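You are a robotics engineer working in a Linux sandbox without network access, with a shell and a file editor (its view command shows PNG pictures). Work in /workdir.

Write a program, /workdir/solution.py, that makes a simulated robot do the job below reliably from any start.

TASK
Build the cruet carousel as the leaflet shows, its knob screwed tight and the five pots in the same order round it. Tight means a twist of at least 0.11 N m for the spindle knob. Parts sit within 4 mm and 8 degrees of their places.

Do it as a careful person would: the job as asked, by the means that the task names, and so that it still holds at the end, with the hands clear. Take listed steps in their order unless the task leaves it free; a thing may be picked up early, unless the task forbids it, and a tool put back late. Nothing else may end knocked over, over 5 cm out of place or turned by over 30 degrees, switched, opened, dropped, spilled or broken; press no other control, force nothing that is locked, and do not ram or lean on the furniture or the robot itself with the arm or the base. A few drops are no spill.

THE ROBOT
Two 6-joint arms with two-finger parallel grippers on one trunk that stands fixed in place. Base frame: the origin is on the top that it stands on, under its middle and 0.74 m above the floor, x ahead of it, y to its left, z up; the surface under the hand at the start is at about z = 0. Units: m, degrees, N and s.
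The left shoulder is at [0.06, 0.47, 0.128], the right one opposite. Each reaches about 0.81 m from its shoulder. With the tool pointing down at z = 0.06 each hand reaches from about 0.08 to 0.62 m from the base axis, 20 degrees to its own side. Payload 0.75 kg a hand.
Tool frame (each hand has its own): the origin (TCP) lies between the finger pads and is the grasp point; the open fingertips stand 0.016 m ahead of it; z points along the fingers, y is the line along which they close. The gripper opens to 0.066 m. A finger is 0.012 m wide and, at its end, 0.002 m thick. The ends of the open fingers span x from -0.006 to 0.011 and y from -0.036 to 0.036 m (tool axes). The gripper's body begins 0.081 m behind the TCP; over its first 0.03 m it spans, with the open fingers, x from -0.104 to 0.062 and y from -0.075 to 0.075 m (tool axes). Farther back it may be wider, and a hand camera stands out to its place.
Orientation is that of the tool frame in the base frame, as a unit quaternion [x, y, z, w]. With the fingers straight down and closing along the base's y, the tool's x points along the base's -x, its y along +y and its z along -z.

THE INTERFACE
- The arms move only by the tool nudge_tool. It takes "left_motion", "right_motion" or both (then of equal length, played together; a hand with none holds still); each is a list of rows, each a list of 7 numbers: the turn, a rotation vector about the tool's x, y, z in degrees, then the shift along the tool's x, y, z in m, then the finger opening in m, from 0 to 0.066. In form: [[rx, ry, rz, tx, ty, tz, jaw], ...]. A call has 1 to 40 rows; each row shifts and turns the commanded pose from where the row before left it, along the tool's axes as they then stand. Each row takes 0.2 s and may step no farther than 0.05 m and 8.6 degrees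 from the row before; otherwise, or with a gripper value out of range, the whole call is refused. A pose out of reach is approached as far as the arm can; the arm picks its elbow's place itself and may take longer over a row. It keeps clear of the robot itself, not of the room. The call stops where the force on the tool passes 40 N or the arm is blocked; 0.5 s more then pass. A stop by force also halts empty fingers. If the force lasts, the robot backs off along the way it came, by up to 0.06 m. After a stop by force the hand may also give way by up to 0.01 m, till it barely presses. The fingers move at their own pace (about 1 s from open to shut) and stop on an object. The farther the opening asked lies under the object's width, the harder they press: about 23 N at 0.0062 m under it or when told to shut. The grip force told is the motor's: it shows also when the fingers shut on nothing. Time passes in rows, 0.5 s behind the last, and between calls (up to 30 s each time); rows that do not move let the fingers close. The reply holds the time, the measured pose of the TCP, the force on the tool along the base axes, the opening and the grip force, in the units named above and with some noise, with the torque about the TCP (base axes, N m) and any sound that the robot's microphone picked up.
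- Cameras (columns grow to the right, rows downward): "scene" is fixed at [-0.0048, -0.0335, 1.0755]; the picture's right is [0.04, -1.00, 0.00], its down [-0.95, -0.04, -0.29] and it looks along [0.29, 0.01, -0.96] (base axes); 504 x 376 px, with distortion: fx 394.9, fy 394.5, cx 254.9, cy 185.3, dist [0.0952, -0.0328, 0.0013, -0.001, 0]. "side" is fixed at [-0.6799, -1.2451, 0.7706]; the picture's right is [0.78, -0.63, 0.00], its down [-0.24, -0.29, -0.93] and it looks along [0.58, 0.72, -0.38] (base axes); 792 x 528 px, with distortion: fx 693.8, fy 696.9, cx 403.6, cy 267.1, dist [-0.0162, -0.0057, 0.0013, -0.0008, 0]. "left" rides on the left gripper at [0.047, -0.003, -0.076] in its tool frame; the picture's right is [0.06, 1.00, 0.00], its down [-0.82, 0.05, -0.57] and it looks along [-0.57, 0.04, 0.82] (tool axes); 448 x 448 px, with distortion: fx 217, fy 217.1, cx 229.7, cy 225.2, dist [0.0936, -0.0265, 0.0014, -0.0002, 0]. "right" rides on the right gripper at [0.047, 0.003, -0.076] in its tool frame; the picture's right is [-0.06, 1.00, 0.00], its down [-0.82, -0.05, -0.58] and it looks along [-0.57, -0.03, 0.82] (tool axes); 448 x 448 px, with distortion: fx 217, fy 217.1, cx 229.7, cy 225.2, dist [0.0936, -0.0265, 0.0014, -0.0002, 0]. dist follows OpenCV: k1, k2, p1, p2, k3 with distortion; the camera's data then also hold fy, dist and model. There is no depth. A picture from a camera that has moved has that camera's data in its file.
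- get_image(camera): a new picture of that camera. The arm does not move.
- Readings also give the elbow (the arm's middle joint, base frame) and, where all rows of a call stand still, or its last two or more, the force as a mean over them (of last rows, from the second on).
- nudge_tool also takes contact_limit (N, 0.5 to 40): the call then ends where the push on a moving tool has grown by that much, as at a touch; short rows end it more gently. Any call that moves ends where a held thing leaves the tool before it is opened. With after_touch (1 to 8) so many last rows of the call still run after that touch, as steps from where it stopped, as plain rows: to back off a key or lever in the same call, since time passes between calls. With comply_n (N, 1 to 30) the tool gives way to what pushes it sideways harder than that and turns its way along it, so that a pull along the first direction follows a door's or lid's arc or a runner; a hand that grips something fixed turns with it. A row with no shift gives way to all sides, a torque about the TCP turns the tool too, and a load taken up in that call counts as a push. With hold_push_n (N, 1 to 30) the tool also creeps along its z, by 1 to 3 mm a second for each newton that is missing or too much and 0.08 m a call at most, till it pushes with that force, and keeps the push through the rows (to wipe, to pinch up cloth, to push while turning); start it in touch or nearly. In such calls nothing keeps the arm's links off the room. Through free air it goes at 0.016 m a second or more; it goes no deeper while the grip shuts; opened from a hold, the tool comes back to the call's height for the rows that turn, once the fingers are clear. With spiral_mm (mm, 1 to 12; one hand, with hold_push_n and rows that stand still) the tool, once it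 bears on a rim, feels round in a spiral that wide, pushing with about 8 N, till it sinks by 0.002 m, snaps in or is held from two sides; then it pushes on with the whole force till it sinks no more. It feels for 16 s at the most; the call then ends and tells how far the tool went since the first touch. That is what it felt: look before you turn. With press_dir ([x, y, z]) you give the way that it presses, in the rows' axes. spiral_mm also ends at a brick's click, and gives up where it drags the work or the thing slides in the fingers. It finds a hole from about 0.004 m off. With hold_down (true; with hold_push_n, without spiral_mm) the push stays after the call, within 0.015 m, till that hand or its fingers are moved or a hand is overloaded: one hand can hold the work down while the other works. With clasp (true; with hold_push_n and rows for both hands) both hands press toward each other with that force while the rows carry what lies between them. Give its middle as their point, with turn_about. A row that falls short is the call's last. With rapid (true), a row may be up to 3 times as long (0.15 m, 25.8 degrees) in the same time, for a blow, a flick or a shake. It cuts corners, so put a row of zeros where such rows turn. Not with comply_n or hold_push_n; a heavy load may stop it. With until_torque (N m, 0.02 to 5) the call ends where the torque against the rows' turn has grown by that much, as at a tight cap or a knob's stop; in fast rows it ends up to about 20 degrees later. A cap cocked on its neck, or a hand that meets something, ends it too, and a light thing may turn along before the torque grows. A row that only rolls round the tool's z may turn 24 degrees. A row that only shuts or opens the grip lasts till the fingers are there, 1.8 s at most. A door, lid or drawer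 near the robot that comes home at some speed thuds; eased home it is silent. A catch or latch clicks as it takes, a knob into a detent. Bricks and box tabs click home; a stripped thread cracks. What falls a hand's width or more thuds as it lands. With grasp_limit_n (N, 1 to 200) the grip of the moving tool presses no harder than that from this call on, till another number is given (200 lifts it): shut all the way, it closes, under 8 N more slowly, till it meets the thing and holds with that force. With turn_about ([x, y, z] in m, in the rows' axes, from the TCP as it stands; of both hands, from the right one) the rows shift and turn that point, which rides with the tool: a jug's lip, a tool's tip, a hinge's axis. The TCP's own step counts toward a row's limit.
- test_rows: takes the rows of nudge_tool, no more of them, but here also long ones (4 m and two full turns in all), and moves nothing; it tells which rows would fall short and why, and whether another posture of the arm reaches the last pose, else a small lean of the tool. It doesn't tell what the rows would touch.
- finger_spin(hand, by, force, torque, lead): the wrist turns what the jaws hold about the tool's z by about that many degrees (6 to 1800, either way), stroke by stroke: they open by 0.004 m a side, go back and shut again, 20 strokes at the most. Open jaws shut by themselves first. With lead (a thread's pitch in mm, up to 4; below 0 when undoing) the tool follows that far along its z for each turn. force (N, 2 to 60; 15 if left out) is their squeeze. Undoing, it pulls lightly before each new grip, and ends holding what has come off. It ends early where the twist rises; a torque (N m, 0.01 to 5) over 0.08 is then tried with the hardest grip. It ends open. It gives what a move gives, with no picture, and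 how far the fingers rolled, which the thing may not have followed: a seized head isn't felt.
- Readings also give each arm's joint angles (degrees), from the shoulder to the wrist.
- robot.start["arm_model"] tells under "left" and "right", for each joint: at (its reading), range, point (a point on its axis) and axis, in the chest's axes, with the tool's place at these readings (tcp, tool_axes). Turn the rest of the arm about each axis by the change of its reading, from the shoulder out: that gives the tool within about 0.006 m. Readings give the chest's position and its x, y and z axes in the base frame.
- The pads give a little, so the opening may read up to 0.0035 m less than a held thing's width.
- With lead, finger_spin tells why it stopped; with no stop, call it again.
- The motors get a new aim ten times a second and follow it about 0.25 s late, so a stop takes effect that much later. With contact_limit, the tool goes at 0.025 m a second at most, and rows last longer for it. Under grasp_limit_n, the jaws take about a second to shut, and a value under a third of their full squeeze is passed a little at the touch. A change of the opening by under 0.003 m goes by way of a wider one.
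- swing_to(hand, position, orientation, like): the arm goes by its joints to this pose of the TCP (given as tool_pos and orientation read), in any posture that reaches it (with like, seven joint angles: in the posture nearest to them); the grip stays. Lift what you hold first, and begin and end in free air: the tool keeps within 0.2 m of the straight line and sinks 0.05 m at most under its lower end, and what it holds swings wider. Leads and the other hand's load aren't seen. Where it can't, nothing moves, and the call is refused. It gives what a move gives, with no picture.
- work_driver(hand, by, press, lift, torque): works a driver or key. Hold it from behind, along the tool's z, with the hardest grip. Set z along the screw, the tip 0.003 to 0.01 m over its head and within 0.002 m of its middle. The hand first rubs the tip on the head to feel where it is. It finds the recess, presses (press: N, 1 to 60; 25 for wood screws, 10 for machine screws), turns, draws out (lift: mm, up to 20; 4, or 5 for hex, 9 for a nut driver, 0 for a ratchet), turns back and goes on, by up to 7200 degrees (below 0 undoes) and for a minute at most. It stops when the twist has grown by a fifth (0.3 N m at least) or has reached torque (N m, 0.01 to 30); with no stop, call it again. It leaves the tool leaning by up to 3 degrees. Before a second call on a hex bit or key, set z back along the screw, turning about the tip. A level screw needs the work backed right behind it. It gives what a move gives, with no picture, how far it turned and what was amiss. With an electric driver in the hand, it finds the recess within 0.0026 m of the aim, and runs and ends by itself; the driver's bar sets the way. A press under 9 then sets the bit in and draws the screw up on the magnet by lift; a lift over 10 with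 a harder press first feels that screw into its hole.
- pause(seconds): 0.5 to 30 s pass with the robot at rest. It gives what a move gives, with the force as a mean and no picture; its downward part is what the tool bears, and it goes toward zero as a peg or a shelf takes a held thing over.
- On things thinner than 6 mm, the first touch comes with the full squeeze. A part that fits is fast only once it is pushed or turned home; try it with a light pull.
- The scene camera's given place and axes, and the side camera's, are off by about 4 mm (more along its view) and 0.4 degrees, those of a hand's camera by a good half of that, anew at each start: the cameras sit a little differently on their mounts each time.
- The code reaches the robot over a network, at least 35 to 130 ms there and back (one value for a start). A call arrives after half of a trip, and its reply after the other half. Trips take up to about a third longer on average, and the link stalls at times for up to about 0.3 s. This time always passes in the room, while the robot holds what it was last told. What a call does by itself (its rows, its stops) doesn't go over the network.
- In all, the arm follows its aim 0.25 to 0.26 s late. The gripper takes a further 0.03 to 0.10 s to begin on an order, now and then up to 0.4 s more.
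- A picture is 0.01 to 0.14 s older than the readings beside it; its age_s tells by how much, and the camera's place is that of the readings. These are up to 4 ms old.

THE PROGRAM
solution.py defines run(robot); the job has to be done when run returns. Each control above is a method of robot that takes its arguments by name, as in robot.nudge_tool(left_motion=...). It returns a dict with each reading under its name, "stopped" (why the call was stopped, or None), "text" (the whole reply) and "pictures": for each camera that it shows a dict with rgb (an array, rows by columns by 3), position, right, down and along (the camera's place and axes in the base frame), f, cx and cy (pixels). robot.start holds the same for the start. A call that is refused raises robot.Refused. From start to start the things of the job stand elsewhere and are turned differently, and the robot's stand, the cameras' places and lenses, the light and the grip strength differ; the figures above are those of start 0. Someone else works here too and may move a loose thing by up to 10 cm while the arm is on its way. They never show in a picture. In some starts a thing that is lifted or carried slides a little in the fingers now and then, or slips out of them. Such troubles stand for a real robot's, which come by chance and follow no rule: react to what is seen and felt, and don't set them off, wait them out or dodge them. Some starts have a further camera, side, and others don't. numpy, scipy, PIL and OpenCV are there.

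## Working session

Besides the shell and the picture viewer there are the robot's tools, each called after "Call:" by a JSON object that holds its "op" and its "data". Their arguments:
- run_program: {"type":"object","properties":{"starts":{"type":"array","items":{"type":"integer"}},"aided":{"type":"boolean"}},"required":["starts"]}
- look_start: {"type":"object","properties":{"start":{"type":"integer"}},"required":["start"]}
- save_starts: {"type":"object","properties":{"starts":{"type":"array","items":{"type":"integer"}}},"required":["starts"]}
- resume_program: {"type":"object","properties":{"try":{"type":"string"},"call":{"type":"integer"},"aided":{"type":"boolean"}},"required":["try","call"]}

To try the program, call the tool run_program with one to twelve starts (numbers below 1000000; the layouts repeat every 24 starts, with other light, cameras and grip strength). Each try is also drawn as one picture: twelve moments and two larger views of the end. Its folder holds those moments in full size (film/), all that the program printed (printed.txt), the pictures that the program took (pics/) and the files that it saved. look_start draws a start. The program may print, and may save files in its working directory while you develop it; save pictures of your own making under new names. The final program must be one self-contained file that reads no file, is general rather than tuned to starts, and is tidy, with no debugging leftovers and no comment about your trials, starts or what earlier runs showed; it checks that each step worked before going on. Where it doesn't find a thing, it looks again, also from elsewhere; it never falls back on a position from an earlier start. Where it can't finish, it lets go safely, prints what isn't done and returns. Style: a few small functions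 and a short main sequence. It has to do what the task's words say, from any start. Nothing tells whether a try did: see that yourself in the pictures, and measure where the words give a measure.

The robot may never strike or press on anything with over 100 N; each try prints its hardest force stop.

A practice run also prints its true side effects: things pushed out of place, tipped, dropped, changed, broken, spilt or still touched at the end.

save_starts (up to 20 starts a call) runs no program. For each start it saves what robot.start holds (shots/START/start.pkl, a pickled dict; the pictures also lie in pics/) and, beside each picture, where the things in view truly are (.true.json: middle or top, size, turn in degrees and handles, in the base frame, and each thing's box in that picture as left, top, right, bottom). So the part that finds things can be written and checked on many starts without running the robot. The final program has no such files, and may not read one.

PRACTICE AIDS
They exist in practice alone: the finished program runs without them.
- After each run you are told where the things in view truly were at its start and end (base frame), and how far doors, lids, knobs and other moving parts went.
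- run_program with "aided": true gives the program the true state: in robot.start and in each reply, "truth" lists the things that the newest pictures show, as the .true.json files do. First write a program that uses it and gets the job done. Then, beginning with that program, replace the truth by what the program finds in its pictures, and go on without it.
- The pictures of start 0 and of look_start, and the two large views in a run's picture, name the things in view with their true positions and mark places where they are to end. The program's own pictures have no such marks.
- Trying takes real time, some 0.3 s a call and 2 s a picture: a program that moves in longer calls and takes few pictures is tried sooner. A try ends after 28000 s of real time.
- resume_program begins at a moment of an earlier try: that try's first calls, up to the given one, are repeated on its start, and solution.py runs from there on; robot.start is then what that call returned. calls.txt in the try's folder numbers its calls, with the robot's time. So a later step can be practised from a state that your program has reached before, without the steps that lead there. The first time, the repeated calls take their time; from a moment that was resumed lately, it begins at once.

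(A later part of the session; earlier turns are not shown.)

```bash
cd /workdir; cat src/a_geom.py src/b_parts.py src/c_arm.py
```

```text
"""Builds the cruet carousel: six rollers, the platter, the knob, five pots and the lid.

Poses are 4 x 4 matrices in the base frame, lengths are in m unless a table says mm.
Every part is round; its own z is its axis.
"""
from copy import copy
from dataclasses import dataclass, replace
from functools import cached_property
from itertools import product

import cv2
import numpy as np
from scipy.ndimage import gaussian_filter1d, map_coordinates
from scipy.optimize import least_squares
from scipy.spatial.transform import Rotation

MM, DEG = 1e-3, np.pi / 180
X, Y, Z = range(3)
UP = np.array([0.0, 0.0, 1.0])
inv, norm = np.linalg.inv, np.linalg.norm


class Failed(Exception):
    """A step did not work; the text tells why."""


class Stuck(Failed):
    """Trying again would not help."""


# ---------------------------------------------------------------- geometry

def shift(x=0.0, y=0.0, z=0.0):
    x, y, z = np.broadcast_arrays(x, y, z)
    pose = np.tile(np.eye(4), x.shape + (1, 1))
    pose[..., :3, 3] = np.stack([x, y, z], -1)
    return pose


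def rot(axis, angle):
    pose = np.tile(np.eye(4), np.shape(angle) + (1, 1))
    i, j = (axis + 1) % 3, (axis + 2) % 3
    pose[..., i, i] = pose[..., j, j] = np.cos(angle)
    pose[..., j, i], pose[..., i, j] = np.sin(angle), -np.sin(angle)
    return pose


def moved(pose, change):
    """The pose turned about its own origin by change[:3] and shifted by change[3:]."""
    change = np.asarray(change, float)
    out = np.array(np.broadcast_to(pose, np.broadcast_shapes(pose.shape, change.shape[:-1] + (4, 4))))
    out[..., :3, :3] = Rotation.from_rotvec(change[..., :3]).as_matrix() @ pose[..., :3, :3]
    out[..., :3, 3] += change[..., 3:]
    return out


def difference(a, b):
    """The change that moves pose b to pose a."""
    turn = Rotation.from_matrix(a[..., :3, :3] @ b[..., :3, :3].swapaxes(-1, -2)).as_rotvec()
    return np.concatenate([turn, a[..., :3, 3] - b[..., :3, 3]], -1)


def turn_between(a, b):
    """The least rotation vector that takes direction a to direction b."""
    axis = np.cross(a, b)
    sine = norm(axis, axis=-1, keepdims=True)
    return axis / np.maximum(sine, 1e-9) * np.arctan2(sine, np.sum(a * b, -1, keepdims=True))


def apply(pose, points):
    return points @ pose[..., :3, :3].swapaxes(-1, -2) + pose[..., None, :3, 3]


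def around(count):
    return np.arange(count) * 2 * np.pi / count


def heading(pose, axis=X):
    return np.arctan2(pose[1, axis], pose[0, axis])


def level(pose, height):
    return shift(*pose[:2, 3], height) @ rot(Z, heading(pose))


def apart(a, b):
    """Level distance between two poses."""
    return norm(a[..., :2, 3] - b[..., :2, 3], axis=-1)


# ---------------------------------------------------------------- the arms' kinematics

SHOULDER = {'left': (0.06, 0.47, 0.128), 'right': (0.06, -0.47, 0.128)}
READING_SIGN = {'left': np.array([-1, 1, 1, -1, 1, -1]), 'right': np.ones(6)}
RISE, CRANK, FOREARM, HAND = 0.3, 0.06, 0.3, 0.2
UPPER_ARM, STRAIGHT = np.hypot(RISE, CRANK), np.arctan2(CRANK, RISE)
JOINT_MIN = np.array([-165, -95, 30, -150, 15, -165]) * DEG
JOINT_MAX = np.array([165, 65, 168, 150, 120, 165]) * DEG
DOWN = rot(Y, np.pi)


def links(shoulder, q):
    """The frames of the upper arm, the forearm and the tool."""
    q = np.moveaxis(q, -1, 0)
    upper = shift(*shoulder) @ rot(Z, q[0]) @ rot(Y, q[1])
    fore = upper @ shift(CRANK, 0, RISE) @ rot(Y, q[2])
    tool = fore @ shift(z=FOREARM) @ rot(Z, q[3]) @ rot(Y, q[4]) @ rot(Z, q[5]) @ shift(z=HAND)
    return upper, fore, tool


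def tool_at(shoulder, q):
    return links(shoulder, q)[2]


def joints_for(shoulder, tool, stretch=False):
    """Joint angles for tool poses, NaN where out of reach; with stretch, as far as the arm goes."""
    wrist = tool[..., :3, 3] - HAND * tool[..., :3, Z] - shoulder
    cosine = (np.sum(wrist ** 2, -1) - UPPER_ARM ** 2 - FOREARM ** 2) / (2 * UPPER_ARM * FOREARM)
    bend = np.arccos(np.clip(cosine, -1, np.cos(JOINT_MIN[2] - STRAIGHT + 1e-3) if stretch else 1))
    waist = np.arctan2(wrist[..., Y], wrist[..., X])
    pitch = (np.arctan2(norm(wrist[..., :2], axis=-1), wrist[..., Z])
             - np.arctan2(FOREARM * np.sin(bend), UPPER_ARM + FOREARM * np.cos(bend)))
    m = rot(Y, -pitch - bend) @ rot(Z, -waist) @ tool
    q = np.stack([waist, pitch - STRAIGHT, bend + STRAIGHT, np.arctan2(m[..., 1, 2], m[..., 0, 2]),
                  np.arccos(np.clip(m[..., 2, 2], -1, 1)), np.arctan2(m[..., 2, 1], -m[..., 2, 0])], -1)
    return np.where(in_range(q)[..., None], q, np.nan)


def in_range(q):
    return np.all((q >= JOINT_MIN) & (q <= JOINT_MAX), -1)


def levers(q):
    """How far the arm reaches out beyond each joint: a measure of the weight that the joint bears."""
    q = np.moveaxis(q, -1, 0)
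    hand = HAND * (np.sin(q[1] + q[2]) * np.cos(q[4]) + np.cos(q[1] + q[2]) * np.sin(q[4]) * np.cos(q[3]))
    fore = FOREARM * np.sin(q[1] + q[2]) + 0.4 * hand
    sideways = HAND * np.sin(q[1] + q[2]) * np.sin(q[4]) * np.sin(q[3])
    return np.stack([0 * hand, UPPER_ARM * np.sin(q[1] + STRAIGHT) + 0.6 * fore, fore, -sideways, hand, 0 * hand], -1)


# ---------------------------------------------------------------- the things (sizes in mm)

def drum(radius, low, high, x=0, y=0):
    """A solid: its pose and its half length, half width, corner radius and half height."""
    return shift(x * MM, y * MM, (low + high) / 2 * MM), np.array([0, 0, radius, (high - low) / 2]) * MM


def block(length, width, low, high, x=0, y=0):
    return (shift(x * MM, y * MM, (low + high) / 2 * MM),
            np.array([length / 2, width / 2, 0, (high - low) / 2]) * MM)


def corners(solid):
    """Points that span the solid."""
    pose, (length, width, radius, half) = solid
    x, y = np.cos(around(16) + 0.1), np.sin(around(16) + 0.1)
    rim = np.c_[radius * x + length * np.sign(x), radius * y + width * np.sign(y), 0 * x]
    return apply(pose, np.vstack([rim - half * UP, rim + half * UP]))


def placed(pose, solids):
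    return [(pose @ own, size) for own, size in solids]


FORK_RADIUS, AXLE_HEIGHT, RING_RADIUS, PLATTER_HEIGHT, STUD_HEIGHT, LID_HEIGHT = 74.35, 31.7, 75.0, 43.7, 97.4, 39.0
CRADLES = [(x, y + side) for x in (-45, -115) for y in (-80, 0, 80) for side in (-10, 10)]
TRAY = [block(330, 280, -20, 5), block(330, 6, 0, 12, 0, 137), block(330, 6, 0, 12, 0, -137),
        block(6, 280, 0, 12, 162, 0), block(6, 280, 0, 12, -162, 0)]
CRUET = [drum(23, 0, 60), drum(18, 60, 68), drum(14, 68, 86), drum(25, 77, 86)]
SHAKER = [drum(23, 0, 53), drum(20, 53, 64)]
SOLIDS = {
    'base': [drum(100, -20, 17.6), drum(6, 0, 102)] + [
        solid for angle in around(6) for solid in placed(rot(Z, angle), [block(25.5, 14.6, 0, 39.2, FORK_RADIUS)])],
    'roller': [drum(12, -5.5, 5.5), drum(2.5, -15, 15)],
    'platter': [drum(110, 0, 12), drum(16, 0, 46)],
    'knob': [drum(11, 0, 14), drum(15, 14, 28)],
    'vinegar': CRUET, 'soy': CRUET, 'pepper': SHAKER, 'salt': SHAKER,
    'chilli': [drum(23, 0, 46)],
    'lid': [drum(23.5, 0, 12), drum(7.5, 12, 28)],
    'roller tray': TRAY + [block(14.6, 5.4, 0, 26, x, y) for x, y in CRADLES],
    'platter tray': TRAY,
    'leaflet': placed(rot(Y, 28 * DEG), [block(200, 420, -30, 310, 100)]),
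}
POLE = drum(50, 0, 40, -5), drum(36, 0, 130, -5), *placed(shift(-0.01, 0, 0.12) @ rot(Y, -19 * DEG), [drum(24, 0, 700)])
MOUNTS = [solid for x, y, _ in SHOULDER.values()
          for solid in placed(shift(x, y), [drum(104, -20, 22), drum(68, 0, 165), block(140, 130, 0, 80, -130)])]
GUARDED = [drum(41, 0, 135, -5)] + [drum(104, 0, 190, x / MM, y / MM) for x, y, _ in SHOULDER.values()]     # the arms stop short of it
POTS = ('vinegar', 'soy', 'salt', 'pepper', 'chilli')      # clockwise from above, as in the leaflet
WEIGHT = {'platter': 1.5, **dict.fromkeys(POTS, 0.6)}       # roughly, against one another
WHEEL_TURNS = (90, 80, 100, 70, 110, 60, 120, 50, 130)
LEANS = (0, 10, -10, 20, -20, 30, -30, 40, -40, 50, -50, 90, -90)

# Where a part is gripped: height on its axis, width there, how far ahead of the TCP that point lies,
# the opening before the grip, and the angles between the fingers and the part's axis.
GRIPS = {
    'roller': (0, 24, 8, 38, WHEEL_TURNS),
    'platter': (32, 32, 2, 60, (0, 10, 20, 30)),
    'knob': (21, 30, 5, 50, LEANS),
    'vinegar': (43, 46, 2, 66, LEANS), 'soy': (43, 46, 2, 66, LEANS),
    'salt': (40, 46, 2, 66, LEANS), 'pepper': (40, 46, 2, 66, LEANS),
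    'chilli': (34, 46, 5, 66, LEANS),
    'lid': (23, 15, 9, 40, LEANS[:7]),
}
# A part that has fallen on its head is gripped like this, and set down at the tilt from which it falls on by itself.
RIGHTING_GRIPS = {
    'knob': (7, 21.5, 5, 42, (140, -140, 150, -150, 130, -130, 160, -160)),
    'lid': (6.5, 47, 4, 66, (90, -90, 100, -100, 80, -80, 110, -110)),
}
RIGHTING_TILT = {'knob': 108, 'lid': 55}


@dataclass(eq=False)
class Thing:
    kind: str
    pose: np.ndarray
    seat: 'Seat' = None
    sightings: int = 1
    troubles: int = 0

    @property
    def fitted(self):
        return self.seat is not None

    @property
    def middle(self):
        return self.solids[0][0][:3, 3]

    @property
    def solids(self):
        return placed(self.pose, SOLIDS[self.kind])


@dataclass(eq=False)
class Grip:
    """The tool's pose in the part's frame, the part's width there and the opening to come with."""
    pose: np.ndarray
    width: float
    opening: float
    cost: float
    drops: tuple = (0,)     # how many mm above its seat the part may be let go


def grips_of(kind):
    grips = []
    for height, width, depth, opening, angles in [table[kind] for table in (GRIPS, RIGHTING_GRIPS) if kind in table]:
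        pads = shift(-3 * MM, 0, -depth * MM)
        grips += [Grip(shift(z=height * MM) @ rot(Y, -angle * DEG) @ DOWN @ pads, width * MM, opening * MM,
                       abs(abs(angle) - angles[0]) / 20) for angle in angles]
    if kind == 'roller':    # in a tight place: by the wheel's faces, the fingertips just above the axle
        grips.append(Grip(rot(X, np.pi / 2) @ shift(-5.5 * MM, 0, -19 * MM), 11 * MM, 22 * MM, 2.0, (0, 6)))
    return grips


def surface_points(solids):
    """Points on the rims and the underside of round solids."""
    points = []
    for pose, (_, _, radius, half) in solids:
        for r, z in product(np.arange(radius, 0, -0.015), np.linspace(-half, half, 2 + int(half / 0.015))):
            angles = around(max(8, int(r * 2 * np.pi / 0.012)))
            points.append(apply(pose, np.stack([r * np.cos(angles), r * np.sin(angles), z + 0 * angles], 1)))
    return np.vstack(points)


# The robot as balls (x, y, z, radius): a finger from its inner face, the hand in the tool's frame, the links.
FINGER = np.array([(x, r, z, r) for z, r, xs in [
    (14.5, 1.5, (3, 6, 9)), (11, 2, (2, 5.5, 9)), (6.5, 3, (0, 4, 8.5)), (0, 4.5, (-2, 3, 8)), (-9, 6, (-5, 1, 7.5)),
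    (-20, 8, (-9, -1, 7)), (-32, 10, (-13, -1, 11)), (-44, 11, (-17, -1, 15)), (-57, 11, (-21, -1, 18))]
    for x in xs]) * MM
BODY = np.array([(x, y, -84, 17) for x in (-14, 14) for y in range(-60, 61, 15)]
                + [(38, 0, -82, 13), (52, 0, -82, 13)]
                + [(x, y, -112, 25) for x in (-45, -68, -92) for y in (-13, 13)]
                + [(-10, 0, z, 42) for z in (-130, -165, -200)]) * MM
UPPER_BALLS = np.array([(0, 0, z, 40) for z in (170, 210, 250, 295)] + [(60, 0, 300, 45)]) * MM
FORE_BALLS = np.array([(0, 0, z, 42) for z in range(50, 300, 45)]) * MM


def robot_balls(shoulder, q, opening, load=np.zeros((0, 3))):
    """Centres and radii of the balls that cover the arm; load holds points in the tool's frame."""
    finger = FINGER + (0, opening / 2, 0, 0)
    hand = np.vstack([finger, finger * (1, -1, 1, 1), BODY, np.c_[load, np.zeros(len(load))]])
    groups = UPPER_BALLS, FORE_BALLS, hand
    centres = [apply(frame, balls[:, :3]) for frame, balls in zip(links(shoulder, q), groups)]
    return np.concatenate(centres, -2), np.vstack(groups)[:, 3]


def distance(solid, points):
    """How far the points lie outside the solid (below 0: inside)."""
    pose, (length, width, radius, height) = solid
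    x, y, z = np.moveaxis(np.abs((points - pose[:3, 3]) @ pose[:3, :3]) - (length, width, height), -1, 0)
    flat = np.hypot(np.maximum(x, 0), np.maximum(y, 0)) + np.minimum(np.maximum(x, y), 0) - radius
    return np.hypot(np.maximum(flat, 0), np.maximum(z, 0)) + np.minimum(np.maximum(flat, z), 0)


def clearance(centres, radii, solids, enough=0.025):
    """The least gap between the solids and each set of balls, up to the given gap."""
    order = np.resize(np.arange(len(radii)), (-(-len(radii) // 9), 9))       # boxes of nine balls are tested first
    centres, radii = centres[:, order], radii[order]
    low, high = (centres - radii[..., None]).min(2) - enough, (centres + radii[..., None]).max(2) + enough
    lowest, highest, gap = low.min((0, 1)), high.max((0, 1)), np.full(low.shape[:2], enough)
    for pose, size in solids:
        extent = np.abs(pose[:3, :3]) @ (size[0] + size[2], size[1] + size[2], size[3])
        least, most = pose[:3, 3] - extent, pose[:3, 3] + extent
        if np.all(lowest < most) and np.all(highest > least):
            i, j = np.nonzero(np.all((low < most) & (high > least), 2))
            if len(i):
                gap[i, j] = np.minimum(gap[i, j], (distance((pose, size), centres[i, j]) - radii[j]).min(1))
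    return gap.min(1)


# ---------------------------------------------------------------- moving an arm

# A soft joint comes to rest beside its aim by a + b * lever + way * (c + d * |lever|) + e * lever degrees, where way
# is the sign of its last motion and e stands for the load. These are first guesses; each move refines them.
LAG = np.array([[0, 0, -0.17, 0, 0], [0.45, 2.5, -0.42, -1.7, 0], [0.15, 0, -0.55, 0, 0],
                [0, 0, -0.18, 0, 0], [0.15, 0, -0.25, 0, 0], [0, 0, -0.25, 0, 0]]) * DEG
LAG_DOUBT = np.array([[0.05, 0, 0.08, 0, 0], [0.3, 1.2, 0.2, 0.8, 1.5], [0.3, 1.0, 0.2, 0.5, 1.5],
                      [0.1, 0.5, 0.1, 0, 1.5], [0.15, 1.0, 0.1, 0, 1.5], [0.1, 0, 0.1, 0, 0]]) * DEG
LAG_SCATTER = np.array([0.07, 0.2, 0.3, 0.15, 0.25, 0.2]) * DEG
# What the readings may be off by: six joint angles, the sag of shoulder and elbow, the camera's mount, the shoulder's place.
ERROR_DOUBT = np.r_[np.array([2.5] * 6 + [1.0] * 2 + [0.3] * 3) * DEG, np.array([2, 2, 2, 12, 9, 1.5]) * MM]
WIDE = 0.066
PARKED = np.array([0, -22, 75, 0, 105, 0]) * DEG


def lag_terms(q, way):
    lever = levers(q)
    return np.stack([np.ones_like(lever), lever, way, way * np.abs(lever), lever], -1)


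def true_joints(q, errors):
    return q + errors[:6] + levers(q) * np.r_[0, errors[6:8], 0, 0, 0]


class Arm:
    """One arm, with what is known of its readings' errors and of its joints' friction."""

    def __init__(self, robot, side):
        self.robot, self.side = robot, side
        self.errors, self.sightings = np.zeros(len(ERROR_DOUBT)), []
        self.lag, self.lag_doubt = LAG.copy(), LAG_DOUBT[:, None] ** 2 * np.eye(5)
        self.way, self.jaw = np.zeros(6), WIDE
        self.carry(None)
        self.take(robot.start)
        self.lose_aim()
        self.mount = inv(tool_at(SHOULDER[side], self.read)) @ camera_pose(robot.start['pictures'][side])

    def take(self, reply):
        """Notes the readings; the rounded joint angles are refined by the tool's position."""
        q = np.array(reply[self.side + '_joint angles'])[[0, 1, 3, 4, 5, 6]] * READING_SIGN[self.side] * DEG
        places = tool_at(SHOULDER[self.side], q + np.vstack([np.zeros(6), 1e-5 * np.eye(6)]))[:, :3, 3]
        slope = (places[1:] - places[0]).T / 1e-5
        miss = reply[self.side + '_tool_pos'] - places[0]
        self.read = q + slope.T @ np.linalg.solve(slope @ slope.T + 0.01 * np.eye(3), miss)
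        self.width, self.reply = reply[self.side + '_grip_width'], reply

    @property
    def shoulder(self):
        return SHOULDER[self.side] + self.errors[14:]

    @property
    def q(self):
        return true_joints(self.read, self.errors)

    @property
    def tool(self):
        return tool_at(self.shoulder, self.q)

    @property
    def load(self):
        """Points on the held part, in the tool's frame."""
        return apply(self.in_hand, surface_points(SOLIDS[self.held.kind])) if self.held else np.zeros((0, 3))

    def lose_aim(self):
        """After a stop the commanded pose is only roughly known."""
        self.aim, self.aim_known = self.read.copy(), False
        self.way, self.turned_at = np.zeros(6), self.read.copy()

    def expected_lag(self, q):
        return np.sum(self.lag * lag_terms(q, self.way), 1)

    def restore_aim(self):
        """In free air: commands the present pose anew, so that rows start from a known pose."""
        if not self.aim_known:
            self.lose_aim()
            self.aim = self.read - self.expected_lag(self.read)
            pose = tool_at(SHOULDER[self.side], self.aim)
            try:
                self.take(self.robot.swing_to(hand=self.side, position=pose[:3, 3].tolist(),
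                                              orientation=Rotation.from_matrix(pose[:3, :3]).as_quat().tolist()))
                self.aim_known = True
            except self.robot.Refused:      # too near the robot itself; the next move will try again
                self.lose_aim()

    def nudge(self, rows, **options):
        self.take(self.robot.nudge_tool(**{self.side + '_motion': np.asarray(rows).tolist()}, **options))
        return self.reply

    def aims_along(self, path):
        """The joint aims that carry the soft joints along the path. A joint that hardly moves keeps its present lag."""
        aims, farthest = [], self.read
        surplus = self.read - self.aim - self.expected_lag(self.read)
        for q in 2 * path - self.errors[:6] - true_joints(path - self.errors[:6], self.errors):
            turns = ((q - farthest) * self.way <= 0) & (np.abs(q - farthest) > LAG_SCATTER / 2)
            self.way = np.where(turns, np.sign(q - farthest), self.way)
            self.turned_at = np.where(turns, farthest, self.turned_at)
            farthest = np.where((q - farthest) * self.way > 0, q, farthest)
            surplus = np.where(turns, 0, surplus)
            aims.append(q - self.expected_lag(q) - surplus * np.exp(-np.abs(q - self.read) / (0.6 * DEG)))
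        return aims

    def rows_through(self, aims):
        poses = [tool_at(self.shoulder, self.aim)]
        for a, b in zip([self.aim] + aims, aims):
            change = difference(tool_at(self.shoulder, b), poses[-1])
            count = int(max(norm(change[:3]) / (8.2 * DEG), norm(change[3:]) / 0.047)) + 1
            poses += list(tool_at(self.shoulder, np.linspace(a, b, count + 1)[1:]))
        steps = inv(poses[:-1]) @ poses[1:]
        return np.c_[Rotation.from_matrix(steps[:, :3, :3]).as_rotvec(degrees=True), steps[:, :3, 3],
                     np.full(len(steps), self.jaw)]

    def relax(self):
        """Puts the aim in the middle of the joints' friction, so that the tool stays where it is when the wrist shakes it."""
        self.lose_aim()
        self.restore_aim()

    def follow(self, path, touching=False, **options):
        """Moves through the joint angles of the path, one row for each."""
        aims = self.aims_along(np.reshape(path, (-1, 6)))
        rows = self.rows_through(aims)
        for first in range(0, len(rows), 40):
            reply = self.nudge(rows[first:first + 40], **options)
            if reply['stopped'] or 'out of reach' in reply['text']:
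                self.lose_aim()
                raise Failed(f"the {self.side} arm was stopped: {reply['stopped'] or 'out of reach'}")
        self.aim = aims[-1]
        if self.aim_known and not touching:
            self.learn_lag()

    def learn_lag(self):
        """One Kalman step for the lag of each joint that has run some way."""
        terms, misses = lag_terms(self.read, self.way), self.read - self.aim - self.expected_lag(self.read)
        for j in np.flatnonzero((self.read - self.turned_at) * self.way > 0.7 * DEG):
            doubt = self.lag_doubt[j] + np.diag(LAG_DOUBT[j] ** 2) / 200
            gain = doubt @ terms[j] / (terms[j] @ doubt @ terms[j] + LAG_SCATTER[j] ** 2)
            self.lag[j] += gain * misses[j]
            self.lag_doubt[j] = doubt - np.outer(gain, terms[j] @ doubt)

    def carry(self, thing, in_hand=None):
        """Notes a new load, or none; its share of the lag is learnt afresh."""
        self.held, self.in_hand = thing, in_hand
        self.lag[:, 4] = self.lag_doubt[:, 4] = self.lag_doubt[:, :, 4] = 0
        if thing:
            self.lag_doubt[:, 4, 4] = (LAG_DOUBT[:, 4] * WEIGHT.get(thing.kind, 0)) ** 2

    def set_jaw(self, opening):
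        self.jaw = opening
        self.nudge([[0] * 6 + [opening]])

    def roll(self, angle, step, **options):
        """Turns the wrist alone, in rows of at most the given step."""
        count = int(abs(angle) / step) + 1
        reply = self.nudge([[0, 0, angle / count / DEG, 0, 0, 0, self.jaw]] * count, **options)
        self.aim[5] += angle
        if reply['stopped']:
            self.lose_aim()
        return reply

    def press(self, force, **options):
        """Lets the tool creep straight down till it pushes with the force."""
        self.nudge([[0] * 6 + [self.jaw]] * 2, hold_push_n=force, press_dir=(-self.tool[Z, :3]).tolist(), **options)
        self.lose_aim()

    def line(self, goal, step=0.012):
        """Joint angles along the straight way from here to the goal pose, ending gently."""
        change = difference(goal, self.tool)
        count = int(max(norm(change[3:]), 0.1 * norm(change[:3])) / step) + 2
        share = 1 - np.linspace(1, 0, count + 1)[1:, None] ** 1.5
        return self.reaching(moved(self.tool, share * change))

    def reaching(self, poses):
        """Joint angles for the tool's poses, as far as the arm stretches."""
        q = joints_for(self.shoulder, poses, stretch=True)
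        if np.isnan(q).any():
            raise Failed(f'the {self.side} arm does not reach')
        return q

    def trim(self, goal, within):
        """Takes out what is left of the level offset from the goal, by the waist and the wrist alone."""
        light = np.eye(6)[[0, 3, 4]]
        for _ in range(3):
            miss = (goal - self.tool)[:2, 3]
            if norm(miss) < within:
                break
            slope = (tool_at(self.shoulder, self.q + 1e-5 * light) - self.tool)[:, :2, 3].T / 1e-5
            self.follow(self.q + 0.8 * np.linalg.pinv(slope) @ miss @ light, touching=True)
```

```bash
cd /workdir; cat src/f_find.py
```

```text
# ---------------------------------------------------------------- finding the big things from above

CELL = 3 * MM
TABLE = np.stack(np.meshgrid(np.arange(-0.12, 0.78, CELL), np.arange(-0.6, 0.68, CELL), 0.0, indexing='ij'), -1)[:, :, 0]
TABLE_SIZE = np.array([0.85, 1.2])
TRAYS = 'roller tray', 'platter tray'


def frame(length, width, z=0, count=6):
    """Points round a rectangle."""
    corners = np.array([(1, 1, 0), (-1, 1, 0), (-1, -1, 0), (1, -1, 0)]) * (length / 2, width / 2, 0) + (0, 0, z)
    return np.linspace(corners, np.roll(corners, -1, 0), count, endpoint=False).reshape(-1, 3) * MM


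def sheet(margin):
    """Points round the leaflet's face."""
    return apply(rot(Y, -62 * DEG) @ shift(151 * MM), frame(297 + 2 * margin, 420 + 2 * margin))


TRAY_RIM = Layer([np.vstack([lathe((12, 0), (12, 12), count=16, x=x, y=y) for x in (-153, 153) for y in (-128, 128)])],
                 'brass', step=6)
CRADLE_POSTS = Layer([apply(shift(x * MM, y * MM) @ rot(Z, np.pi / 2), piece) for x, y in CRADLES for piece in fork(0, 5, 16, 26)],
                     'light', -1)
FORK_POSTS = [block(21.5, 14.6, z - 2.7, z + 2.7, 3.25) for z in (-10, 10)]      # in the frame of their roller
CRADLE_TOPS = np.c_[CRADLES, np.full(len(CRADLES), 16)] * MM


def anywhere(view, cue, inside, outside, turns=(0,), away_from=(), by=0.24):
    """The pose on the table at which the cue is highest on the inside points against the outside points."""
    places = TABLE[40:-30:5, 30:-30:5].reshape(-1, 3)
    for pose in away_from:
        places = places[norm(places - pose[:3, 3], axis=1) > by]
    cue = cv2.GaussianBlur(cue, (0, 0), 1.5)
    return max((best_of(view, shift(*places.T) @ rot(Z, turn * DEG), cue, inside, outside) for turn in turns),
               key=lambda pair: pair[1])[0]


def fit_flat(view, layers, guess, reaches):
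    return fit(view, layers, guess, [1e-4, 1e-4, 5 * DEG, 0.02, 0.02, 1e-4], reaches)


def find_leaflet(view):
    table = np.median(sample(view.cues['light'], view.pixels(TABLE[60:-60:9, 60:-60:9])))
    poses = [anywhere(view, cue, sheet(-12), sheet(18), range(-30, 31, 6))
             for cue in (np.clip(view.cues['light'] - table, -0.05, 0.25), view.cues['blue'])]
    return max((fit_flat(view, [Layer([sheet(0)], 'blue', step=4)], pose, (8, 5, 3)) for pose in poses),
               key=lambda found: found.support).pose


def find_edge(view, axis, least):
    """Where along the axis the light table ends before a darker wall; the least value if that does not show."""
    line = np.linspace((0, -0.45, 0), (0, 0.55, 0), 80) if axis == X else np.linspace((0.15, 0, 0), (0.7, 0, 0), 80)
    outward = np.eye(3)[axis]
    poses = shift(*np.outer(outward, least + np.arange(-0.03, 0.15, CELL)))
    pose, score = best_of(view, poses, view.cues['light'], line - 5 * MM * outward, line + 5 * MM * outward)
    return pose[axis, 3] if score > 0.1 else least


def find_trays(view):
    """The poses of the tray with the cradles and of the other one."""
    poses = []
    for _ in TRAYS:
        pose = anywhere(view, view.cues['brass'], frame(300, 250, 5), frame(360, 310), range(-90, 90, 9), poses)
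        poses.append(fit_flat(view, [TRAY_RIM], pose, (10, 6, 3)).pose)
    ways = np.array([pose @ rot(Z, turn) for pose in poses for turn in around(2)])
    dark = -cv2.erode(view.cues['light'], np.ones((5, 5)))
    pose, _ = best_of(view, ways, dark, CRADLE_TOPS, np.vstack([CRADLE_TOPS + (side, 0, 0) for side in (-0.03, 0.03)]))
    return pose, max(poses, key=lambda other: apart(other, pose))


def find_disc(view, kind, height):
    """The pose of the base or the platter, anywhere at that height; None if it does not show."""
    cue, radius, top = ('teal', 100, 17.6) if kind == 'base' else ('wood', 110, 6)
    inside, outside = lathe((radius - 9, top), (radius / 2, top), count=16), lathe((radius + 13, 0))
    tried = []
    for _ in range(6):
        tried.append(anywhere(view, view.cues[cue], inside + height * UP, outside + height * UP, away_from=tried, by=0.04))
        found = FITTERS[kind](view, shift(z=height) @ tried[-1], half=0.016)
        if found.good:
            return level(found.pose, height)
    return None


# ---------------------------------------------------------------- finding the small parts with a hand's camera

@dataclass
class Paint:
    """How a part stands out: by a sum of log red, green and blue beyond a least value, on a band round its axis (mm)."""
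    weights: tuple
    least: float
    contrast: float
    radius: float
    height: float
    sure: float = 0.5               # the score from which its outline is believed
    blue: tuple = (-0.35, 0.4)      # the range of its log blue over green
    tries: int = 2                  # how many spots in a picture are tested for it


PAINTS = {
    'vinegar': Paint((0, 1, -1), 0.65, 0.1, 18, 58, blue=(-9, -0.35)),
    'soy': Paint((-0.3, 0, 1.3), -9, 0.22, 18, 58, sure=0.45),
    'salt': Paint((-1, 0, 1), 0.22, 0.06, 21.3, 52, blue=(0.18, 9)),
    'pepper': Paint((-0.7, 1, -0.3), 0.08, 0.012, 21.3, 52, blue=(-0.4, 0.18)),
    'chilli': Paint((1, -1.5, 0.5), 0.3, 0.1, 21, 45, sure=0.55),
    'lid': Paint((1, -1.5, 0.5), 0.3, 0.1, 17, 10, sure=0.55),
    'knob': Paint((-0.4, -0.6, 0), 0.1, 0.12, 14, 27, sure=0.62, tries=8),
    'roller': Paint((-0.3, 0, 1.3), -9, 0.16, 12, 0, sure=0.33, tries=6),
}


def floor_at(world, points):
    """The height of whatever a loose part would rest on there."""
    height = np.zeros(points.shape[:-1])
    for thing in world.all(*TRAYS, 'base', 'platter'):
        pose, size = thing.solids[0]
        top = pose[Z, 3] + size[3] - (6 * MM if thing.kind == 'platter' else 0)
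        inside = distance((pose, size), points * (1, 1, 0) + pose[Z, 3] * UP) < 0
        height = np.where(inside, np.maximum(height, top), height)
    return height


def on_table(world, points, margin):
    return np.all(np.abs(points[..., :2] - world.corner + TABLE_SIZE / 2) < TABLE_SIZE / 2 - margin, -1)


def tint(view, floor):
    """The picture's log colours less those of the bare table."""
    inner = np.s_[40:-50:5, 50:-50:5]
    bare = view.pixels(TABLE[inner][floor[inner] == 0])
    u, v = bare[view.shows(bare)].astype(int).T
    colours = view.cues['any']
    return colours - np.median(colours[v, u] if len(u) > 20 else colours[view.free > 0], 0)


def spots(world, view, paint, cue, floor):
    """The places on the table at which the cue stands out most as a spot of the paint's size."""
    lift = max(paint.height - 8, 16) * MM * UP
    points = TABLE + floor[..., None] * UP + lift
    near = (np.abs(TABLE - view.pose[:3, 3]).max(-1) < 0.45) & on_table(world, TABLE, 0.01)
    rings = apply(world.one('platter').pose, np.vstack([lathe((26.5, 11), x=x, y=y) for x, y in RING_PLACES]))
    view = view.copy()
    view.hide_balls(rings, np.zeros(len(rings)))
    pixels = np.full(floor.shape + (2,), -1, np.float32)
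    pixels[near] = view.pixels(points[near])
    shown = cv2.remap(view.free, pixels, None, cv2.INTER_NEAREST) & (norm(points - view.pose[:3, 3], axis=-1) < 0.45)
    cue = cv2.dilate(np.where(shown, cv2.remap(cue, pixels, None, cv2.INTER_LINEAR), -9), np.ones((3, 3))) * shown
    share, total = (cv2.GaussianBlur(np.float32(a), (0, 0), 0.5 * paint.radius * MM / CELL) for a in (shown, cue))
    mean = np.where(share > 0.4, total / np.maximum(share, 0.4), -9)
    i, j = np.nonzero(shown & (share > 0.6))
    steps = np.round(lathe((1.8 * paint.radius + 4, 0), count=8)[:, :2] / CELL).astype(int)
    ring = np.sort([mean[(i + di) % mean.shape[0], (j + dj) % mean.shape[1]] for di, dj in steps], 0)
    contrast = np.zeros_like(mean)
    contrast[i, j] = (mean[i, j] - ring[-2]) * (ring[-4] > -9)
    peaks = (contrast > paint.contrast) & (contrast == cv2.dilate(contrast, np.ones((11, 11))))
    return list((points[peaks] - lift)[np.argsort(-contrast[peaks])[:paint.tries]])


def stands_out(view, paint, colours, cue, pose, by):
    """Whether the upper, near side of the part's band has the right hue and so much more of the cue than the floor round it."""
    toward = pose[:3, :3].T @ ((view.pose - pose)[:3, 3] + 0.3 * UP)
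    side = pose @ rot(Z, np.arctan2(toward[Y], toward[X]) + np.linspace(-0.7, 0.7, 9))
    radius, height = (23, 30) if paint.height > 30 and pose[Z, Z] < 0.7 else (paint.radius, paint.height)     # a lying pot
    band = view.pixels(apply(side, np.array([[radius, 0, height]]) * MM)[:, 0])
    ring = view.pixels(apply(pose, height * MM * UP[None]) + lathe((1.8 * radius + 4, 0), count=20))
    ring = ring[view.shows(ring)]
    return (len(ring) > 3 and paint.blue[0] < np.median(sample(colours[..., 2] - colours[..., 1], band)) < paint.blue[1]
            and np.median(sample(cue, band)) - np.percentile(sample(cue, ring), 80) > by * paint.contrast)


def resting_poses(kind, fallen=False):
    """The ways in which a part rests over the origin, in groups, the usual one first."""
    if kind == 'roller':
        return [tilted(kind, 90, around(15) / 2), tilted(kind, 46, around(24))]
    tilts = (90,) if kind in POTS else (180, 82 if kind == 'knob' else 129) if fallen else ()
    return [np.eye(4)[None]] + [tilted(kind, tilt, around(1 if tilt == 180 else 24)) for tilt in tilts]


def match(view, kind, place, reach, known, fallen):
    """The score and the pose of the part that best fits the picture near the place on the floor; a known pose is favoured."""
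    shape, best = SHAPES[kind], (-1, None)
    groups = [(-0.04 * rank, shift(*place) @ poses) for rank, poses in enumerate(resting_poses(kind, fallen))]
    if kind == 'roller' and known is not None:
        groups.insert(0, (0.03, shift(*place + 12 * MM * UP - known[:3, 3]) @ known[None]))
    elif known is not None and known[Z, Z] < 0.99:
        groups.insert(0, (0.03, known[None]))
    for bonus, poses in groups:
        if best[0] < PAINTS[kind].sure + (0.3 if len(groups) > 2 else 0.05):
            _, pose = search(view, shape, poses, reach)
            tilt, height = (6 * DEG, 3 * MM) if kind != 'roller' and abs(pose[Z, Z]) < 0.8 else (0.3 * DEG, 1 * MM)
            pose = fit(view, [shape], pose, [tilt, tilt, 10 * DEG, 0.01, 0.01, height], (4, 2, 1.5)).pose
            best = max(best, (agreement(view, shape, pose) + bonus, pose), key=lambda pair: pair[0])
    return best


def track_trays(world, view):
    for tray in world.all(*TRAYS):
        layers, pose = [TRAY_RIM], tray.pose
        if tray.kind == 'roller tray' and view.shows(view.pixels(apply(pose, CRADLE_TOPS))).sum() > 3:
            beside = np.vstack([CRADLE_TOPS + (side, 0, 0) for side in (-0.016, 0.016)])
            pose, _ = best_of(view, grid_about(pose, 0.015, 0.002), -view.cues['light'], CRADLE_TOPS, beside)
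            layers.append(CRADLE_POSTS)
        if apart(pose, view.pose) < 0.3:
            found = fit(view, layers, tray.pose, [1e-4, 1e-4, 1 * DEG, 5 * MM, 5 * MM, 1e-4], (8 // len(layers), 3, 3), pose)
            if found.count > 40 and found.support > 0.5:
                tray.pose = found.pose


def footing(world, thing):
    """The place under a known part: on the floor, or higher for one that was put on a fork, the stud or the pot."""
    height = floor_at(world, thing.middle)
    if thing.kind == 'roller' and min(apart(seat.pose, thing.pose) for seat in fork_seats(world.one('base'))) < 0.012:
        height = max(height, thing.middle[Z] - 12 * MM)
    elif thing.kind in ('knob', 'lid') and thing.pose[Z, 3] > 0.08:
        height = thing.pose[Z, 3]
    return np.r_[thing.middle[:2], height]


def overlap(a, b):
    radii = [SOLIDS[thing.kind][0][1][2] for thing in (a, b)]
    return norm((a.middle - b.middle)[:2]) < 0.7 * sum(radii)


def fixtures(world):
    """The solids, other than loose parts, that rise above the floors."""
    base, platter = world.one('base'), world.one('platter')
    solids = world.one('roller tray').solids[len(TRAY):] + platter.solids[platter.fitted:]
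    if not platter.fitted:
        bare = [seat for seat in fork_seats(base) if all(apart(seat.pose, other.pose) > 0.025 for other in world.loose('roller'))]
        solids += base.solids[1:2] + [solid for seat in bare for solid in placed(seat.pose, FORK_POSTS)]
    shown = [thing for thing in world.all(*PAINTS) if thing.fitted and not (thing.kind == 'roller' and platter.fitted)]
    return solids + [solid for thing in shown for solid in thing.solids]


def cleared(world, view):
    """A copy of the view with all masked that would be taken for a loose part."""
    view = view.copy()
    view.hide(apply(world.one('leaflet').pose, np.vstack([sheet(5), sheet(5) * (1.4, 1, 0)])))
    view.hide_solids(world.stand, 3)
    view.hide_solids(fixtures(world))
    return view


def sight_of(world, view, thing):
    """A copy of the view with only that masked which stands between the camera and the thing."""
    points = np.vstack([corners(solid) for solid in thing.solids])
    rays = np.linspace(points, view.pose[:3, 3], 40)[1:24]
    parts = [solid for other in world.loose(*PAINTS) if not overlap(other, thing) for solid in other.solids]
    view = view.copy()
    view.hide_solids([solid for solid in world.stand + world.one('leaflet').solids + fixtures(world) + parts
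                      if distance(solid, rays).min() < 0])
    return view


def candidates(world, whole, view, kind, colours, floor, trusted):
    """Parts of that kind where some are known to lie or the colours suggest one: score, score needed, part, whether known."""
    paint, found = PAINTS[kind], []
    cue = np.maximum(colours @ np.float32(paint.weights), paint.least)

    def test(sight, place, reach, known=None):
        steady = sight is not view
        need = paint.sure - 0.1 * steady
        score, pose = match(sight, kind, place, reach, known and known.pose, kind in world.troubled)
        by = -2 if score > paint.sure + (0.05 if known else 0.25) else 0.4      # with a clear outline the hue will do
        if (score > need and one_sidedness(sight, SHAPES[kind], pose) < 0.62 * score
                and (steady and known is trusted or stands_out(sight, paint, colours, cue, pose, by))):
            found.append((score, need, Thing(kind, pose), steady))
            return True
        return False

    for thing in world.loose(kind):
        if whole.share_of(thing) > 0.7:
            sight, place = sight_of(world, whole, thing), footing(world, thing)
            if sight.share_of(thing) > 0.7 and not test(sight, place, 0.014, thing) and norm(place - view.pose[:3, 3]) < 0.25:
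                test(view, place, 0.04, thing)
    for place in spots(world, view, paint, cue, floor) if kind == 'roller' or not found else []:
        if all(norm((place - entry[2].middle)[:2]) > 0.02 for entry in found):
            test(view, place, 0.012 if kind == 'roller' else 0.03)
    return found


def scan(world, whole, trusted=None):
    """Brings the loose parts up to date from a hand's view, the big ones first. Gives those that it shows.

    The trusted part has just been made out, so its outline will do, whatever the hand's shadow does to its colour.
    """
    track_trays(world, whole)
    view, floor, seen = cleared(world, whole), floor_at(world, TABLE), []
    colours = tint(view, floor)
    for group in (POTS + ('lid',), ('roller', 'knob')):
        kinds = [kind for kind in group if world.wanted(kind)]
        found = [entry for kind in kinds for entry in candidates(world, whole, view, kind, colours, floor, trusted)]
        for _, need, new, steady in sorted(found, key=lambda entry: entry[1] - entry[0]):
            others = seen + [thing for thing in world.all(new.kind) if thing.fitted]
            if (not any(overlap(new, other) for other in others)
                    and agreement(sight_of(world, whole, new) if steady else view, SHAPES[new.kind], new.pose) > need):
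                seen.append(world.record(new))
                view.hide_solids(new.solids)
        for thing in world.loose(*kinds):
            if thing not in seen and (any(overlap(thing, other) for other in seen) or view.disproves(thing)):
                world.things.remove(thing)
        view.hide_solids([solid for thing in world.loose(*kinds) for solid in thing.solids])
    return seen
```

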